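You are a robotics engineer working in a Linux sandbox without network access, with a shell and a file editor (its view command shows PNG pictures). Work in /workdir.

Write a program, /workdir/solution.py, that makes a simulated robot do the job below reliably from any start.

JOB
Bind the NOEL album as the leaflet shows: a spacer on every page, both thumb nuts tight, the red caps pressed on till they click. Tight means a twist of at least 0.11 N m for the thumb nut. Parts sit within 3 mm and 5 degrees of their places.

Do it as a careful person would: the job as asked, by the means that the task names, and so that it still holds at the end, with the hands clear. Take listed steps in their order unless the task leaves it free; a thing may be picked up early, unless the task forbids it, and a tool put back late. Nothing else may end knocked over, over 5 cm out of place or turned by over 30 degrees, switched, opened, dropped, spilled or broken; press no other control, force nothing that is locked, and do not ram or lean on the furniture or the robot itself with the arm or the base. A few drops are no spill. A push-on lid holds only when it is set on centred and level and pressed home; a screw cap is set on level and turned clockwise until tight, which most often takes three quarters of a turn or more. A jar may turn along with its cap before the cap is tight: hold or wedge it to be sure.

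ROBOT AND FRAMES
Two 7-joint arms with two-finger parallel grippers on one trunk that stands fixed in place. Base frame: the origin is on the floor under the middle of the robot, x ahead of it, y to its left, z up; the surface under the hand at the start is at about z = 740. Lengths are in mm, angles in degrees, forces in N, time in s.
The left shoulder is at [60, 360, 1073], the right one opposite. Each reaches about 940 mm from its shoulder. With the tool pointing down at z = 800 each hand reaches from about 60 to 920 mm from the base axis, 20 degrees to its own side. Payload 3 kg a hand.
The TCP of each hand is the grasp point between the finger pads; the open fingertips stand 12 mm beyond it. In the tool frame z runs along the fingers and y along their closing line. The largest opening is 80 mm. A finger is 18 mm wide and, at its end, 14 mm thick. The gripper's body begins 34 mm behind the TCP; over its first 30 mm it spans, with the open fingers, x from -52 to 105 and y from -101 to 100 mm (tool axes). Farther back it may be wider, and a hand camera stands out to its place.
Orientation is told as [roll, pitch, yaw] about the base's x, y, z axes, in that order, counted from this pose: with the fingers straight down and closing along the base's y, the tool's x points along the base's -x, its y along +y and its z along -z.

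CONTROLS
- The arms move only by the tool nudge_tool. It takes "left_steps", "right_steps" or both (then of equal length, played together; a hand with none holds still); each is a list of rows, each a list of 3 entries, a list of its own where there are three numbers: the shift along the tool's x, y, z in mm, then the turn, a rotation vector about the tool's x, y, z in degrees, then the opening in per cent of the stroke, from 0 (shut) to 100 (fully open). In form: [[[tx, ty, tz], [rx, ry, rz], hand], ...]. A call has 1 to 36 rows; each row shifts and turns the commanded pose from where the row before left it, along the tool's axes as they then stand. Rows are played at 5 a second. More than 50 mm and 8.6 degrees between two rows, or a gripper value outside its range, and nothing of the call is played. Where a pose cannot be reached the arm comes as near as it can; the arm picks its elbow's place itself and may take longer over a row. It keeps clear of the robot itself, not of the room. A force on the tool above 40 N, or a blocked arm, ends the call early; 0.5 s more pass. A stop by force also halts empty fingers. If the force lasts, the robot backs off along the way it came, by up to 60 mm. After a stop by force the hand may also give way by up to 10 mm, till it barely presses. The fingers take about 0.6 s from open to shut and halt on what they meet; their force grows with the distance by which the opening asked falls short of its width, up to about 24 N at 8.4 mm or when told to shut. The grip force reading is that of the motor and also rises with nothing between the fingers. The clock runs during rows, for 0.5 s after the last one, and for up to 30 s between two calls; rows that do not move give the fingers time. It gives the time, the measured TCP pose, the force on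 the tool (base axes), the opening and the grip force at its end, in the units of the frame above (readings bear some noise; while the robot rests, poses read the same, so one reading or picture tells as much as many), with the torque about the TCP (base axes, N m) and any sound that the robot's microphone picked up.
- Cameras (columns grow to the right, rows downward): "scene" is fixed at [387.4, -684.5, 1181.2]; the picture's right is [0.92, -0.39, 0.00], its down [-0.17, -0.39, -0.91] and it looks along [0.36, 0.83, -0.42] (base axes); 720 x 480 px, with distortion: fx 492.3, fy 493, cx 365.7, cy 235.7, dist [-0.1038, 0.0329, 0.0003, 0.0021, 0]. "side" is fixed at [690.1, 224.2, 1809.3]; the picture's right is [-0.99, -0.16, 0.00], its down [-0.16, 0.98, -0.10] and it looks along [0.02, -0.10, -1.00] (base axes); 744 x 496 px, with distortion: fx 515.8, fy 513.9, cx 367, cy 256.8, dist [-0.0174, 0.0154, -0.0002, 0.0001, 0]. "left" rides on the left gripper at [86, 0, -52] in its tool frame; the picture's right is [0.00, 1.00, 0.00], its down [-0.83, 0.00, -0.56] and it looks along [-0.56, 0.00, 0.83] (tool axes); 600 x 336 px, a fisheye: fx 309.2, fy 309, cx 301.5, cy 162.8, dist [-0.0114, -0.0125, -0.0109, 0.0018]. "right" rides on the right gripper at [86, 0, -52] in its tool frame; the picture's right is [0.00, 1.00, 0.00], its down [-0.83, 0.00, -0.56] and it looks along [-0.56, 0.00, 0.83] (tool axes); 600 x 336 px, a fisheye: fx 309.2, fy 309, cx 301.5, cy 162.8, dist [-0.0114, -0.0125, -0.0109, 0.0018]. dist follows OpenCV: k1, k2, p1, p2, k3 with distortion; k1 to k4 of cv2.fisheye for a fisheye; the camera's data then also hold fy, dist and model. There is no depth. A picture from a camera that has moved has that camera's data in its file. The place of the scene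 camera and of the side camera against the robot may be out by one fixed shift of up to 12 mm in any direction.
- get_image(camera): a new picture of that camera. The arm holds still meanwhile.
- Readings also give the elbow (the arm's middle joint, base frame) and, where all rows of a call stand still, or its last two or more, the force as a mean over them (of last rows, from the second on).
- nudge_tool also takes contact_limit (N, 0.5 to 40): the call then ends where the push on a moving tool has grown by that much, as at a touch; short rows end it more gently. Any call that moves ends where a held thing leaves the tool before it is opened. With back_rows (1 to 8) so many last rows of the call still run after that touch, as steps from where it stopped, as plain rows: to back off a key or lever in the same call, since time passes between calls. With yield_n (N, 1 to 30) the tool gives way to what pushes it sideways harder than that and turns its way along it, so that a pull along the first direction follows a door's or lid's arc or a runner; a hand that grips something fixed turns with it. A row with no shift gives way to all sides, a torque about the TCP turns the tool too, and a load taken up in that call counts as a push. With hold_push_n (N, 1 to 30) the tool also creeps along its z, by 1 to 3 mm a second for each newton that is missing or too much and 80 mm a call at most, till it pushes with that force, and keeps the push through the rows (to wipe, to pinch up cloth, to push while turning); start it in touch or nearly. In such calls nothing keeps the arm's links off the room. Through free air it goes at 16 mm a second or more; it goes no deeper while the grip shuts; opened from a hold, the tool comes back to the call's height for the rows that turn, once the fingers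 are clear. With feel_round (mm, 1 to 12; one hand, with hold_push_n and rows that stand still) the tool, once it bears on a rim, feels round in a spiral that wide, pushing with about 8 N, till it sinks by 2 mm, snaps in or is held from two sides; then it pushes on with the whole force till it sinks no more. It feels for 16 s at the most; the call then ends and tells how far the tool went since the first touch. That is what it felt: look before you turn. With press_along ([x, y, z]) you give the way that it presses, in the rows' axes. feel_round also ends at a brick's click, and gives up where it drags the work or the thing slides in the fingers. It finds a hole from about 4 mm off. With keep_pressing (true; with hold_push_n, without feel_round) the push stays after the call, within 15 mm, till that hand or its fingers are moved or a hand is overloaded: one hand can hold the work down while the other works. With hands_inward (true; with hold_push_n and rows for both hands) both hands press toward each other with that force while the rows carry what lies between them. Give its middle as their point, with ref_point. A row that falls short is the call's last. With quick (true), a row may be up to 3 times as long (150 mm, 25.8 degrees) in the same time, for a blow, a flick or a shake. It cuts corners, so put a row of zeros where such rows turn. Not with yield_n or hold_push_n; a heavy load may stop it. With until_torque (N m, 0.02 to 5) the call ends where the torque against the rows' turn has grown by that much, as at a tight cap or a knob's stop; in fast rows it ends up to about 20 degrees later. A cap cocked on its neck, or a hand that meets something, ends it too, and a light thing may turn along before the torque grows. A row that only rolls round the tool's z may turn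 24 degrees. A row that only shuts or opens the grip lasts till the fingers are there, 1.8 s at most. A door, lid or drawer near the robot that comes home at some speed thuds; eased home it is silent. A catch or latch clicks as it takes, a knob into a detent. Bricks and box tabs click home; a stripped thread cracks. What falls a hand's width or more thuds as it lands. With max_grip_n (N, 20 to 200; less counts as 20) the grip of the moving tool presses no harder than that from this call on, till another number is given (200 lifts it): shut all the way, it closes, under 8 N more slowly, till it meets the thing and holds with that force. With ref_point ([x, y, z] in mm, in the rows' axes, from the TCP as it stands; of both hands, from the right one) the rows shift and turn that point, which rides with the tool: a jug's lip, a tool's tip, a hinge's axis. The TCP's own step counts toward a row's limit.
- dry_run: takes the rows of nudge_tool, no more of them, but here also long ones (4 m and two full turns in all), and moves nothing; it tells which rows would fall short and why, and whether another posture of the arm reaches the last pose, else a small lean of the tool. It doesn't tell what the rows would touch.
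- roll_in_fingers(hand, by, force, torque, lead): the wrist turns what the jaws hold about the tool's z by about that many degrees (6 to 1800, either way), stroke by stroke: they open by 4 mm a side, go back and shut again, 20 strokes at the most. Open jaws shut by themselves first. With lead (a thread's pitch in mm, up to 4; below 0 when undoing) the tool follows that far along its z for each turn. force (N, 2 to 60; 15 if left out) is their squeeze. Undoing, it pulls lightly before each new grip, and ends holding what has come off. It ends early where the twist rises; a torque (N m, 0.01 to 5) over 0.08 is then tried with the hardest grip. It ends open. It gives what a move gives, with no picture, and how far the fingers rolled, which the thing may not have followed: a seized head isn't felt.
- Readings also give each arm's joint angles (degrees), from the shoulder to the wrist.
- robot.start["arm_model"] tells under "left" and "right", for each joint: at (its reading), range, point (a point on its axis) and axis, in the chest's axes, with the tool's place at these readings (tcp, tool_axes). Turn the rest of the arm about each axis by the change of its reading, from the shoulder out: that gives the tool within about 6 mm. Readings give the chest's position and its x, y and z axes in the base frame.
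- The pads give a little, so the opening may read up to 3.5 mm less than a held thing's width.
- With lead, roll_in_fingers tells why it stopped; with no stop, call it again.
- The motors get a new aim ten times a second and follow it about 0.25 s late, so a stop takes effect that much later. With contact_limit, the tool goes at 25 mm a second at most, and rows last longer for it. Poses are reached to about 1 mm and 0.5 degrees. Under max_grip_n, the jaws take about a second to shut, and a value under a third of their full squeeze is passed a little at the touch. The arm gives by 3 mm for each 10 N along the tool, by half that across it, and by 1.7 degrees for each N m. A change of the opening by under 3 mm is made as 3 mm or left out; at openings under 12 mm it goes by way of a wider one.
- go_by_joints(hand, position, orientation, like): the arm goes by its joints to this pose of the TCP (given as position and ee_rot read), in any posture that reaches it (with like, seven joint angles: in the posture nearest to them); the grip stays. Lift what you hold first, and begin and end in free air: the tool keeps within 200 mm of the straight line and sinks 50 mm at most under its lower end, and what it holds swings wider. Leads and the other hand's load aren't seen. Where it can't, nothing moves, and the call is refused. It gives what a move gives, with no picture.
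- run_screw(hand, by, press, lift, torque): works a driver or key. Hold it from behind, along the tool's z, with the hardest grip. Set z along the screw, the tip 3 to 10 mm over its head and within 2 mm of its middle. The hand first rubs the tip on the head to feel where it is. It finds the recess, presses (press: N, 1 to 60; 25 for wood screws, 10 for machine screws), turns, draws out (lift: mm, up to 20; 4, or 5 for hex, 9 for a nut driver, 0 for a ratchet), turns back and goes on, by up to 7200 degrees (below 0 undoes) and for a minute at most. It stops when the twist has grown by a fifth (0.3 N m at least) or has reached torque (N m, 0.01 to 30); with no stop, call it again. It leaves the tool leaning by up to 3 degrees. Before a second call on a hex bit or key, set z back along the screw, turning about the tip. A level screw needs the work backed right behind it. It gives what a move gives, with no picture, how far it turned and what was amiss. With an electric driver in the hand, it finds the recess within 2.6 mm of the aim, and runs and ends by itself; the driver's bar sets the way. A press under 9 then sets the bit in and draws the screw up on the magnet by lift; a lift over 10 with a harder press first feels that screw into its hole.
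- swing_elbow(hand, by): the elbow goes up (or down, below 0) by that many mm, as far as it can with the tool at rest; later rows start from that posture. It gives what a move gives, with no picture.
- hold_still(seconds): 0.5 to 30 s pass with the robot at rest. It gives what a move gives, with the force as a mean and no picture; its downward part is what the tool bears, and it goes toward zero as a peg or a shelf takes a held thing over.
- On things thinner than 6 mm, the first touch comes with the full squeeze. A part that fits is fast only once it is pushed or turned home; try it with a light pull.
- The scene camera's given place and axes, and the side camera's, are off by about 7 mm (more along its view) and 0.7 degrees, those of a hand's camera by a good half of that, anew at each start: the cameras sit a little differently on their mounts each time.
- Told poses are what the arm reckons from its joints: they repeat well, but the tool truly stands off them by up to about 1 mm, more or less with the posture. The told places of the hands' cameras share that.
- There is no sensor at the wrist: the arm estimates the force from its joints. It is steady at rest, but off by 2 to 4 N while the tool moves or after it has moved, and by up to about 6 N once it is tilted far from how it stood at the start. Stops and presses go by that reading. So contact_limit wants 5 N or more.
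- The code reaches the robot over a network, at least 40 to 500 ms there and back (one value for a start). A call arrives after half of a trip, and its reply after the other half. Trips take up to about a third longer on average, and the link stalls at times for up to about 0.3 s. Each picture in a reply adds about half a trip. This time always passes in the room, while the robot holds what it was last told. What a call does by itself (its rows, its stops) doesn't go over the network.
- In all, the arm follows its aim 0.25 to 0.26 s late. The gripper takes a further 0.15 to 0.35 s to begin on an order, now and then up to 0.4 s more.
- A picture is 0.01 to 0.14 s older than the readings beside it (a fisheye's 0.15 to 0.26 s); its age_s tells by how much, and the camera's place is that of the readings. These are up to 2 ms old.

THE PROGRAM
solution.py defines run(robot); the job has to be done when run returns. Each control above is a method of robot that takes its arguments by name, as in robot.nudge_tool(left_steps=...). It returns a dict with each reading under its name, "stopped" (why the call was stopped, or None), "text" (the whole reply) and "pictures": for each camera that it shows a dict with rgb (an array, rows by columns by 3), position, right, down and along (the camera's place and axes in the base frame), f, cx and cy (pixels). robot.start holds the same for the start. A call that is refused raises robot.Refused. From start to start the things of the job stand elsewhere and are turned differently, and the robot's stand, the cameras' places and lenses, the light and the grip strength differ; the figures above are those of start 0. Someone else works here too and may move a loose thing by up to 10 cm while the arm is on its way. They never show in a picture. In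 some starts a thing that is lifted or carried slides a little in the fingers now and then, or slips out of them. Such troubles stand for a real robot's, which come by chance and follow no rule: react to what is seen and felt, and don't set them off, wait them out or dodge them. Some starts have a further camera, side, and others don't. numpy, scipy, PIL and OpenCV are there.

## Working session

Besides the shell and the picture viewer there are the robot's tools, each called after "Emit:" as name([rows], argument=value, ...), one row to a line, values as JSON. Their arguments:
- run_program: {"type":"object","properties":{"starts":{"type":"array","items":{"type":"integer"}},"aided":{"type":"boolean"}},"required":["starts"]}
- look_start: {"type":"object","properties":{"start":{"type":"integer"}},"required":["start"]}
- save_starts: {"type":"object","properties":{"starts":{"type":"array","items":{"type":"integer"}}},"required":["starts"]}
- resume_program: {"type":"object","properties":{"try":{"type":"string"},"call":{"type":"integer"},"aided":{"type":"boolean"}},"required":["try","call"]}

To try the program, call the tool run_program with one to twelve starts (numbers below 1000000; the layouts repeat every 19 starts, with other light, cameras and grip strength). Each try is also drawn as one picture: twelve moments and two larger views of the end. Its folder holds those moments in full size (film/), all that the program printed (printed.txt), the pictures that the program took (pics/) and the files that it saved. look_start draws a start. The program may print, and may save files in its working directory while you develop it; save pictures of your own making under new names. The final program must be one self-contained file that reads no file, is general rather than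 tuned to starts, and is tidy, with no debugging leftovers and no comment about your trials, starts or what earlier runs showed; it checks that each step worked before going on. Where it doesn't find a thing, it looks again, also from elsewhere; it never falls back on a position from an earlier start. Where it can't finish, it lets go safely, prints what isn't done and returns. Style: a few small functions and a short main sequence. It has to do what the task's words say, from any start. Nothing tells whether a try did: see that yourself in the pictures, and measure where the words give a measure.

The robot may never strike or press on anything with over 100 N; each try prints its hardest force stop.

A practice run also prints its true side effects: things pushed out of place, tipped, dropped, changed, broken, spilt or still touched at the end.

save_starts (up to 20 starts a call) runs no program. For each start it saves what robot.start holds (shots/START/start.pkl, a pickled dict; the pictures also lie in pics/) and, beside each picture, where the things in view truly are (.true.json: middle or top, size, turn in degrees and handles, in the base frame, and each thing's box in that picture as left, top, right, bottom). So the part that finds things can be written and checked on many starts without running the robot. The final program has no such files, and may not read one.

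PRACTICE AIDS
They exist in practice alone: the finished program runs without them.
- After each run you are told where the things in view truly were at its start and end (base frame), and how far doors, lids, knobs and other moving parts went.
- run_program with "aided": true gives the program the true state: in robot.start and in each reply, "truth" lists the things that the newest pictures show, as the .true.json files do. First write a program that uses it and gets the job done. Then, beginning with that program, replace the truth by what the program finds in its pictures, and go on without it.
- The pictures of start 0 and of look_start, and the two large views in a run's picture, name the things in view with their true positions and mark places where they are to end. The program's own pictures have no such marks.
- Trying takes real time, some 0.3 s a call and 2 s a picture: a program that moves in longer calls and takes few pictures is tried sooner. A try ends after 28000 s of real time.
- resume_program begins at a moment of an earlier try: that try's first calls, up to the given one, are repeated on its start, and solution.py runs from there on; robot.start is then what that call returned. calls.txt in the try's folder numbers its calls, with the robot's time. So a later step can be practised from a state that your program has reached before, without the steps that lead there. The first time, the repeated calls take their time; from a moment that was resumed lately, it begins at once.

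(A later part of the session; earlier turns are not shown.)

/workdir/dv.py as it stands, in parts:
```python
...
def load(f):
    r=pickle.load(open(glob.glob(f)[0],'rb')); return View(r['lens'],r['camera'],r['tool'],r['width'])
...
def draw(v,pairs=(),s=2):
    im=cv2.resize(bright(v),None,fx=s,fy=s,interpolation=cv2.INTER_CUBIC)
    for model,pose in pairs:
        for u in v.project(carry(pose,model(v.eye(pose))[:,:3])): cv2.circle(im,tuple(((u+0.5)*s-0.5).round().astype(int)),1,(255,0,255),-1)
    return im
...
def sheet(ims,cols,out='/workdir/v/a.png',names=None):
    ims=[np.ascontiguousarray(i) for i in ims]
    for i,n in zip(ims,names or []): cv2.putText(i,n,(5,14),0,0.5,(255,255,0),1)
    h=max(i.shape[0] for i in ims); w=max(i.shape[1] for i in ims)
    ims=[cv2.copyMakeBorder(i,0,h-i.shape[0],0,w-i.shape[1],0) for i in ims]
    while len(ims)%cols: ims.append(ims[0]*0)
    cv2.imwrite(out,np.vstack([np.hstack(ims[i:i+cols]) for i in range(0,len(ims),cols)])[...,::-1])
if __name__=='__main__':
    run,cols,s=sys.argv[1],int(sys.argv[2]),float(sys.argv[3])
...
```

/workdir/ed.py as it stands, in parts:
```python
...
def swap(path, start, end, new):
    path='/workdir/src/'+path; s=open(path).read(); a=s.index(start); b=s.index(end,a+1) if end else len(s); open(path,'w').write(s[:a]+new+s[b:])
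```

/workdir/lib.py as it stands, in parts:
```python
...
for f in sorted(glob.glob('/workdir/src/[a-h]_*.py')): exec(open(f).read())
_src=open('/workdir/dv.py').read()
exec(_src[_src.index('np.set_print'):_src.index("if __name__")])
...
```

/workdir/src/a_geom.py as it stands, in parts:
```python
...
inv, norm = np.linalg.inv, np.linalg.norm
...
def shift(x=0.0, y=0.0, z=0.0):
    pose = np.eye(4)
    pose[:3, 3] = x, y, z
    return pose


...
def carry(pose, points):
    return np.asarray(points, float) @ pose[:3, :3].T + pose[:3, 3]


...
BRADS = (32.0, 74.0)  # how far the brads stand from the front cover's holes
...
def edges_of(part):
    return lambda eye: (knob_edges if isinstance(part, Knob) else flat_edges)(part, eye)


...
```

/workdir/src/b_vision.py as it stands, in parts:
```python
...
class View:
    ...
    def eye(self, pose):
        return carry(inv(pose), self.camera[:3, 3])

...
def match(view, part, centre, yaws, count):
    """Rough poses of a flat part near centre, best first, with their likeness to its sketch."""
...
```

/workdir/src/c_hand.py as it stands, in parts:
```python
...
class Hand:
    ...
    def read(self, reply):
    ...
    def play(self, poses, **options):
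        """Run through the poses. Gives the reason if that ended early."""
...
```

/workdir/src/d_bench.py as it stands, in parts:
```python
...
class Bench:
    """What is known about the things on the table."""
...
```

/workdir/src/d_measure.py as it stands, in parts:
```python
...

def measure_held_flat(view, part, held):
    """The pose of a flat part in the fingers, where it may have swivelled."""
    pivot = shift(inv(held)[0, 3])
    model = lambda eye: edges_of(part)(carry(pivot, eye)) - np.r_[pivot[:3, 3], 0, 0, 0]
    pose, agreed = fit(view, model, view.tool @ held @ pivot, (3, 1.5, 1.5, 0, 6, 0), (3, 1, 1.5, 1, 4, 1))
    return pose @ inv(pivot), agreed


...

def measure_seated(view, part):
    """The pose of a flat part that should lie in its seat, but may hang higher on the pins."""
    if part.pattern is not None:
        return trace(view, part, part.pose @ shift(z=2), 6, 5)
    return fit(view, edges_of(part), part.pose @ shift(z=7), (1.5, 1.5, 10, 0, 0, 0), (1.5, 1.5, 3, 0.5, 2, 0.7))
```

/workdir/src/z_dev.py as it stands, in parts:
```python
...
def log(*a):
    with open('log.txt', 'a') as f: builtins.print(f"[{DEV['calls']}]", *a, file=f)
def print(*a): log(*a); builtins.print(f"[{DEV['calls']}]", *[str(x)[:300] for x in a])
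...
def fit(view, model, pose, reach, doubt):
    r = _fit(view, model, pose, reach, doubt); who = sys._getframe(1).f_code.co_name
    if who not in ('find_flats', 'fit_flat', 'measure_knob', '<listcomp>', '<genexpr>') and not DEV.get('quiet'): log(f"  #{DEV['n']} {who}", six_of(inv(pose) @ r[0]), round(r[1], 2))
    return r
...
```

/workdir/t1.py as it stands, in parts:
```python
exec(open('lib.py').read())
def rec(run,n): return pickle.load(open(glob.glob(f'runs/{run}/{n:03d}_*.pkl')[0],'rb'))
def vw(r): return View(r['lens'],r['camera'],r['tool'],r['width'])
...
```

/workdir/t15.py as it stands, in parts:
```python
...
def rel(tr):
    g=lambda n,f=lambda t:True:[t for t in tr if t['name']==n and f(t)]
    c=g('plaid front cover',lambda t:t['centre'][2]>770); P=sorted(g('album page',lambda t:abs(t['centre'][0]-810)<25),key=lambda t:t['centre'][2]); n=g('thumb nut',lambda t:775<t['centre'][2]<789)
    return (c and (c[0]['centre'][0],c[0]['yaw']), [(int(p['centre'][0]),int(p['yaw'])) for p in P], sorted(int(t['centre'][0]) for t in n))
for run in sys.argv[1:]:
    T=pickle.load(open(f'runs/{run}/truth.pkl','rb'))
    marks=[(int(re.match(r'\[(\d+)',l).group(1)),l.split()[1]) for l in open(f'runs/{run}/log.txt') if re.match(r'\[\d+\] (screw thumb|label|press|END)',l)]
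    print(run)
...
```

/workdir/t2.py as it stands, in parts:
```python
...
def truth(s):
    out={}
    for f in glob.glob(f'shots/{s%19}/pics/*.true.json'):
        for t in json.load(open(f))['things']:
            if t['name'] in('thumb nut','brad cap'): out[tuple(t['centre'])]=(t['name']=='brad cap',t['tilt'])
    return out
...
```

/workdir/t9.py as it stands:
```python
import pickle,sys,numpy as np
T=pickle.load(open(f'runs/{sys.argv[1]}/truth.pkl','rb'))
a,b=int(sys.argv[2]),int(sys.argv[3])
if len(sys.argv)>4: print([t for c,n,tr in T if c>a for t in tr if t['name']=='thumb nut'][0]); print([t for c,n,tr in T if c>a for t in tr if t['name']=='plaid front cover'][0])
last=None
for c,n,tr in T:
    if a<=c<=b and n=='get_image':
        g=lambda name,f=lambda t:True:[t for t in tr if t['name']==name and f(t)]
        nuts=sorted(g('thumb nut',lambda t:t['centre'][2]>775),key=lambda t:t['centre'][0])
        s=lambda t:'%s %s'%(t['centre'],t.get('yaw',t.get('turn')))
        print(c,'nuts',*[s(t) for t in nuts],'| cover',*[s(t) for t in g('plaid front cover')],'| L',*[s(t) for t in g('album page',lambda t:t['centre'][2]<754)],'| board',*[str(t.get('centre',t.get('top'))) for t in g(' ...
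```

```bash
cd /workdir && for r in "020_start28 265 354" "020_start34 265 368" "020_start33 262 342" "020_start26 262 360"; do echo $r; python3 t9.py $r | sed -e 's/\.0//g' | cut -d'|' -f1-3 | cut -c1-110; done
```

```text
020_start28 265 354
267 nuts [788, 138, 788] 19 | cover [808, 100, 780] -91 | L [809, 36, 752] -90 
275 nuts [788, 139, 787] 108 | cover [807, 101, 780] -91 | L [809, 36, 752] -90 
285 nuts [788, 139, 787] -163 | cover [807, 101, 780] -92 | L [809, 36, 752] -90 
295 nuts [788, 138, 786] -73 | cover [807, 100, 780] -92 | L [809, 36, 752] -90 
305 nuts [788, 138, 785] 17 | cover [807, 100, 780] -92 | L [809, 36, 752] -90 
313 nuts [788, 139, 785] 109 | cover [807, 101, 780] -92 | L [809, 37, 752] -90 
320 nuts [788, 140, 784] -160 | cover [807, 102, 780] -93 | L [809, 38, 752] -90 
327 nuts [788, 140, 784] 75 | cover [807, 102, 780] -93 | L [809, 38, 752] -90 
337 nuts [787, 141, 784] 73 | cover [806, 103, 780] -92 | L [808, 38, 752] -90 
347 nuts [787, 141, 784] 71 | cover [806, 103, 780] -92 | L [808, 38, 752] -90 
354 nuts [787, 140, 784] 71 | cover [806, 103, 780] -92 | L [809, 38, 752] -90 
020_start34 265 368
266 nuts | cover [810, 100, 780] -89 | L [809, 36, 752] -90 
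271 nuts | cover [810, 100, 780] -89 | L [809, 36, 752] -90 
274 nuts [792, 158, 802] -1 | cover [810, 100, 780] -89 | L [809, 36, 752] -90 
278 nuts [788, 138, 792] -1 | cover [810, 100, 780] -89 | L [809, 36, 752] -90 
285 nuts [788, 138, 788] 94 | cover [810, 100, 780] -89 | L [809, 36, 752] -90 
293 nuts [788, 138, 787] -175 | cover [809, 100, 780] -89 | L [809, 36, 752] -90 
302 nuts [788, 138, 787] -84 | cover [809, 100, 780] -90 | L [809, 36, 752] -90 
312 nuts [788, 138, 786] 7 | cover [808, 100, 780] -90 | L [809, 36, 752] -90 
322 nuts [788, 139, 785] 98 | cover [808, 100, 780] -90 | L [809, 37, 752] -90 
328 nuts [788, 139, 785] -172 | cover [808, 100, 780] -90 | L [809, 37, 752] -90 
335 nuts [788, 141, 784] -81 | cover [809, 104, 780] -90 | L [810, 39, 752] -90 
343 nuts [787, 142, 784] 156 | cover [807, 104, 780] -92 | L [808, 40, 752] -90 
353 nuts [787, 142, 784] 155 | cover [806, 104, 780] -92 | L [808, 40, 752] -90 
361 nuts [787, 142, 784] 154 | cover [806, 104, 780] -92 | L [808, 40, 752] -90 
368 nuts [787, 141, 784] 155 | cover [806, 104, 780] -92 | L [809, 40, 752] -90 
020_start33 262 342
262 nuts [788, 189, 788] -32 | cover [810, 151, 780] -90 | L [809, 87, 752] -90 
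272 nuts [788, 188, 787] 58 | cover [810, 150, 780] -90 | L [809, 86, 752] -90 
278 nuts [788, 189, 787] 148 | cover [810, 151, 780] -90 | L [809, 87, 752] -90 
286 nuts [788, 190, 786] -122 | cover [810, 152, 780] -89 | L [809, 87, 752] -90 
292 nuts [788, 189, 785] -32 | cover [810, 151, 780] -89 | L [809, 87, 752] -90 
302 nuts [788, 190, 785] 58 | cover [809, 152, 780] -89 | L [809, 88, 752] -90 
308 nuts [788, 190, 784] 148 | cover [808, 152, 780] -89 | L [809, 88, 752] -90 
315 nuts [787, 190, 784] 17 | cover [807, 151, 780] -91 | L [808, 88, 752] -90 
325 nuts [788, 190, 784] 15 | cover [808, 151, 780] -91 | L [809, 88, 752] -90 
334 nuts [788, 190, 784] 14 | cover [807, 152, 780] -91 | L [809, 88, 752] -90 
342 nuts [792, 189, 784] 14 | cover [811, 151, 780] -91 | L [812, 87, 752] -90 
020_start26 262 360
264 nuts | cover [810, 99, 780] -90 | L [811, 35, 752] -90 
267 nuts [793, 159, 802] 173 | cover [810, 99, 780] -90 | L [811, 35, 752] -90 
269 nuts [790, 137, 793] 173 | cover [810, 99, 780] -90 | L [811, 35, 752] -90 
276 nuts [788, 137, 788] -97 | cover [809, 99, 780] -90 | L [810, 35, 752] -90 
287 nuts [788, 136, 787] -7 | cover [808, 98, 780] -90 | L [809, 34, 752] -90 
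296 nuts [788, 136, 787] 83 | cover [808, 98, 780] -91 | L [809, 34, 752] -90 
303 nuts [788, 136, 786] 174 | cover [807, 98, 780] -91 | L [809, 34, 752] -90 
312 nuts [787, 135, 785] -96 | cover [807, 97, 780] -91 | L [808, 33, 752] -90 
319 nuts [787, 136, 785] -6 | cover [806, 98, 780] -91 | L [808, 34, 752] -90 
326 nuts [786, 136, 784] 85 | cover [805, 98, 780] -91 | L [807, 34, 752] -90 
332 nuts [788, 137, 784] -135 | cover [807, 99, 780] -91 | L [808, 36, 752] -90 
339 nuts [787, 136, 784] -147 | cover [808, 97, 780] -90 | L [808, 34, 752] -91 
347 nuts [788, 136, 784] -147 | cover [808, 97, 780] -90 | L [809, 34, 752] -90 
350 nuts [788, 136, 784] -147 | cover [808, 97, 780] -90 | L [809, 34, 752] -90 
354 nuts [788, 136, 784] -147 | cover [808, 97, 780] -90 | L [809, 34, 752] -90 
357 nuts [788, 136, 784] -147 | cover [808, 97, 780] -90 | L [809, 34, 752] -90 
```

```bash
cd /workdir && ls runs/020_start28/film; python3 -c "
from PIL import Image
im=Image.open('runs/020_start28/film.png'); print(im.size)
w,h=im.size; im.crop((0,h-int(h*0.42),w,h)).save('v/a.png')"
```

```text
00_0s.png
01_40s.png
02_90s.png
03_130s.png
04_185s.png
05_262s.png
06_409s.png
07_568s.png
08_749s.png
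09_887s.png
10_1039s.png
11_1202s.png
(1280, 1000)
```

View /workdir/v/a.png

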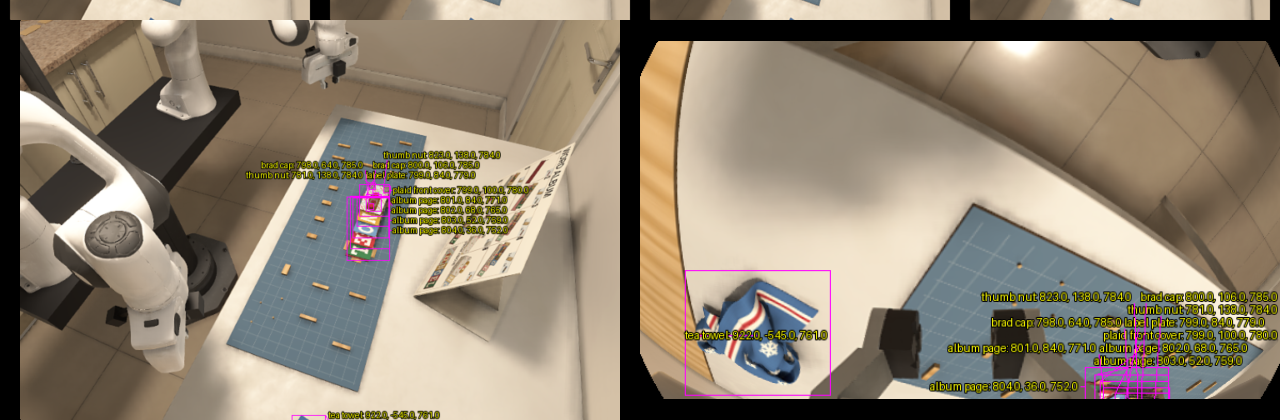

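```bash
cd /workdir && cat > t16.py <<'E'
exec(open('dv.py').read().split("if __name__")[0])
for f in ('c_hand','d_bench','d_measure'): exec(open(f'src/{f}.py').read())
import re
def calls(run):
    out={}
    for l in open(f'runs/{run}/log.txt'):
        m=re.match(r'\[(\d+)\]\s+#(\d+)',l)
        if m: out[int(m.group(2))]=int(m.group(1))
    return out
def show(items,name='spacer strip',s=2.2,cols=4):
    ims=[];names=[]
    for run,n in items:
        f=glob.glob(f'runs/{run}/{n:03d}_*.pkl')[0]; r=pickle.load(open(f,'rb')); v=load(f)
        sp=Bench(np.eye(4)).spacers[0]
        T={c:t for c,k,t in pickle.load(open(f'runs/{run}/truth.pkl','rb'))}[calls(run)[n]]
        t=min([t for t in T if t['name']==name],key=lambda t:norm(t['centre']-r['tool'][:3,3]))
        pairs=[]
        if r['load']:
            p,a=measure_held_flat(v,sp,r['held']); pairs=[(edges_of(sp),p)]
            print(run,n,'tool',r['tool'][:3,3],'prior',carry(r['tool']@r['held'],[0,0,-1.75]),'fit',carry(p,[0,0,-1.75]),round(a,2),'truth',t['centre'],t['tilt'],t['yaw'])
        else: print(run,n,'truth',t['centre'],t['tilt'],t['yaw'])
        im=draw(v,pairs,s); ims.append(im[int(140*s):int(336*s),int(190*s):int(410*s)] if r['load'] else im[int(60*s):int(256*s),int(190*s):int(410*s)]); names.append(f'{run[-2:]} {n}')
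    sheet(ims,cols,names=names)
if __name__=='__main__':
    show([('020_start27',n) for n in (73,74,75,76)]+[('020_start36',42),('020_start36',43),('020_start36',44),('020_start31',68),('020_start31',69),('020_start31',70),('020_start31',80),('020_start31',81)],s=1.8)
E
python3 t16.py
```

```text
020_start27 73 tool [811.61 113.78 799.66] prior [811.82 114.41 790.9 ] fit [812.03 114.85 790.95] 0.72 truth [810.0, 114.0, 790.0] 0 -90.0
020_start27 74 tool [811.16 138.08 790.96] prior [811.58 139.15 782.25] fit [812.49 142.35 784.35] 0.68 truth [810.0, 138.0, 781.0] 0 -90.0
020_start27 75 tool [810.37 110.68 798.24] prior [811.68 114.75 791.5 ] fit [812.28 117.1  792.85] 0.74 truth [809.0, 111.0, 789.0] 2 -90.0
020_start27 76 tool [809.79 133.58 795.04] prior [811.73 139.88 789.51] fit [812.42 142.4  791.42] 0.71 truth [809.0, 133.0, 786.0] 1 -90.0
020_start36 42 tool [809.1  115.71 800.31] prior [809.24 115.49 792.1 ] fit [809.14 115.61 792.13] 0.78 truth [810.0, 116.0, 791.0] 1 -90.0
020_start36 43 tool [810.85 139.17 789.05] prior [810.9  138.97 780.88] fit [810.52 141.24 782.58] 0.61 truth [812.0, 139.0, 780.0] 0 -90.0
020_start36 44 truth [811.0, 136.0, 777.0] 0 -90.0
020_start31 68 tool [811.94 115.17 800.43] prior [812.01 115.72 792.09] fit [812.24 115.43 791.99] 0.77 truth [812.0, 116.0, 791.0] 0 -90.0
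020_start31 69 tool [811.14 139.67 790.43] prior [811.44 139.93 781.99] fit [811.66 140.58 782.32] 0.66 truth [811.0, 140.0, 781.0] 0 -90.0
020_start31 70 truth [811.0, 139.0, 775.0] 5 -90.0
020_start31 80 tool [811.17 139.64 790.69] prior [811.53 139.   782.08] fit [811.42 141.14 781.57] 0.67 truth [812.0, 139.0, 779.0] 1 -91.0
020_start31 81 truth [812.0, 137.0, 777.0] 0 -90.0
```

View /workdir/v/a.png

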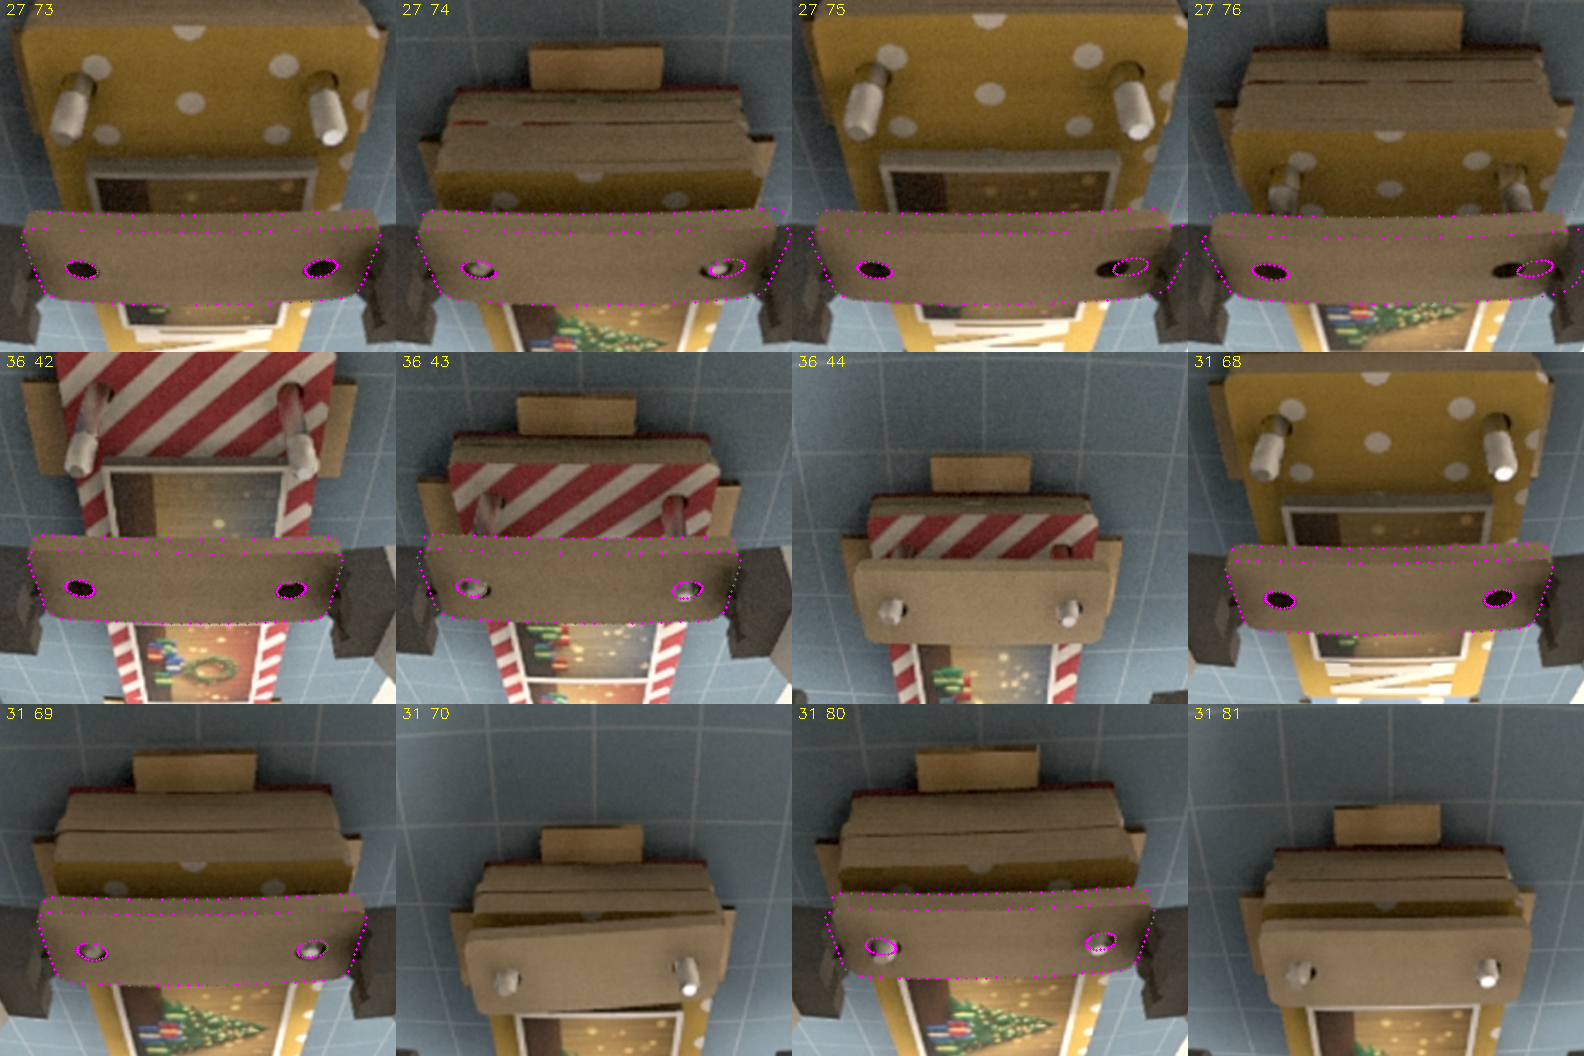

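```bash
cd /workdir && cat ed.py && python3 - <<'E'
from ed import *
swap('d_measure.py','def measure_held_flat','def measure_seated','''def measure_held(view, part, held, play):
    """The pose of a part in the fingers. A flat one may have swivelled in them, and shifted by some play."""
    if isinstance(part, Knob):
        return fit(view, edges_of(part), view.tool @ held, (2, 2, 0, 0, 0, 0), (2, 2, 0.02, 0.1, 0.1, 0.1))
    pivot = shift(inv(held)[0, 3])
    model = lambda eye: edges_of(part)(carry(pivot, eye)) - np.r_[pivot[:3, 3], 0, 0, 0]
    pose, agreed = fit(view, model, view.tool @ held @ pivot, (play, play / 2, 1.5, 0, 6, 0),
                       np.add((play, play / 5, 1.5, 1, 4, play / 3), 0.03))
    return pose @ inv(pivot), agreed


def measure_pinned(views, knob, seat):
    """Where a nut or cap stands on its pin, from the lines of sight to its top; None if it is not there."""
    top, sighted = np.array([0, 0, 0.85 * knob.height]), False
    weights, total = np.diag([1.0, 1.0, 0.0]), np.zeros(3)
    for view in views:
        pose, agreed = fit(view, edges_of(knob), seat @ shift(z=2.5), (1.5, 1.5, 3, 0, 0, 0), (1.5, 1.5, 2, 0.1, 0.1, 0.1))
        if agreed > 0.42:
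            point = carry(inv(seat) @ pose, top)
            ray = (point - view.eye(seat)) / norm(point - view.eye(seat))
            across = 25 * (np.eye(3) - np.outer(ray, ray))
            weights, total, sighted = weights + across, total + across @ point, True
    return seat @ shift(*np.linalg.solve(weights, total) - top) if sighted else None


''')
E
python3 - <<'E'
exec(open('/workdir/dv.py').read().split("if __name__")[0])
for f in ('c_hand','d_bench','d_measure'): exec(open(f'/workdir/src/{f}.py').read())
import os
b=Bench(np.eye(4))
# scores with and without the knob on its pin
for run in sorted(glob.glob('/workdir/runs/020_*')):
    out={'nut':[], 'nonut':[], 'cap':[], 'nocap':[]}
    fs=sorted(glob.glob(run+'/*_gauge.pkl'))
    for f in fs[::3]+fs[-2:]:
        r=pickle.load(open(f,'rb')); v=load(f); P=r['poses']; cover=dict(P)['front cover']; lab=dict(P)['label']
        if lab is not None and norm((lab-cover)[:3,3])<70:
            for x in BRADS:
                seat=cover@shift(x,0,2); there=any(n=='cap' and T is not None and norm((T-seat)[:3,3])<8 for n,T in P)
                a=fit(v,edges_of(b.caps[0]),seat@shift(z=2.5),(1.5,1.5,3,0,0,0),(1.5,1.5,2,.1,.1,.1))[1]
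                if a>0: out['cap' if there else 'nocap'].append(a)
        else:
            for y in (-21,21):
                seat=cover@shift(0,y); there=any(n=='thumb nut' and T is not None and norm((T-seat)[:3,3])<9 for n,T in P)
                if there and norm((v.tool-seat)[:2,3])>10: continue
                a=fit(v,edges_of(b.nuts[0]),seat@shift(z=2.5),(1.5,1.5,3,0,0,0),(1.5,1.5,2,.1,.1,.1))[1]
                if a>0: out['nut' if there else 'nonut'].append(a)
    print(run[-7:],{k:(len(v),round(min(v),2),round(max(v),2)) for k,v in out.items() if v})
E
```

```text
def sub(path, old, new, count=1):
    path='/workdir/src/'+path; s=open(path).read(); assert old in s, (path, old[:60]); open(path,'w').write(s.replace(old,new,count))
def swap(path, start, end, new):
    path='/workdir/src/'+path; s=open(path).read(); a=s.index(start); b=s.index(end,a+1) if end else len(s); open(path,'w').write(s[:a]+new+s[b:])
start20 {'nut': (9, 0.66, 0.81), 'nonut': (4, 0.31, 0.38)}
start22 {}
start23 {'nut': (7, 0.68, 0.75), 'nonut': (3, 0.35, 0.38), 'cap': (7, 0.68, 0.78), 'nocap': (3, 0.4, 0.44)}
start25 {'nut': (7, 0.66, 0.78), 'nonut': (4, 0.31, 0.36), 'cap': (6, 0.46, 0.69)}
start26 {'nut': (7, 0.65, 0.78), 'nonut': (3, 0.32, 0.34), 'cap': (6, 0.46, 0.65)}
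start27 {'nut': (4, 0.69, 0.75), 'nonut': (4, 0.2, 0.32)}
start28 {'nut': (7, 0.57, 0.7), 'nonut': (4, 0.23, 0.28), 'cap': (4, 0.55, 0.66), 'nocap': (2, 0.5, 0.5)}
start29 {'nut': (8, 0.57, 0.77), 'nonut': (8, 0.25, 0.43)}
start31 {'nut': (13, 0.62, 0.79), 'nonut': (4, 0.3, 0.36)}
start33 {'nut': (7, 0.66, 0.72), 'nonut': (4, 0.24, 0.33), 'cap': (3, 0.65, 0.74), 'nocap': (1, 0.47, 0.47)}
start34 {'nut': (7, 0.66, 0.76), 'nonut': (4, 0.26, 0.33), 'cap': (5, 0.64, 0.68), 'nocap': (1, 0.42, 0.42)}
start36 {'nut': (7, 0.67, 0.78), 'nonut': (4, 0.29, 0.34), 'cap': (5, 0.57, 0.69), 'nocap': (1, 0.45, 0.45)}
```

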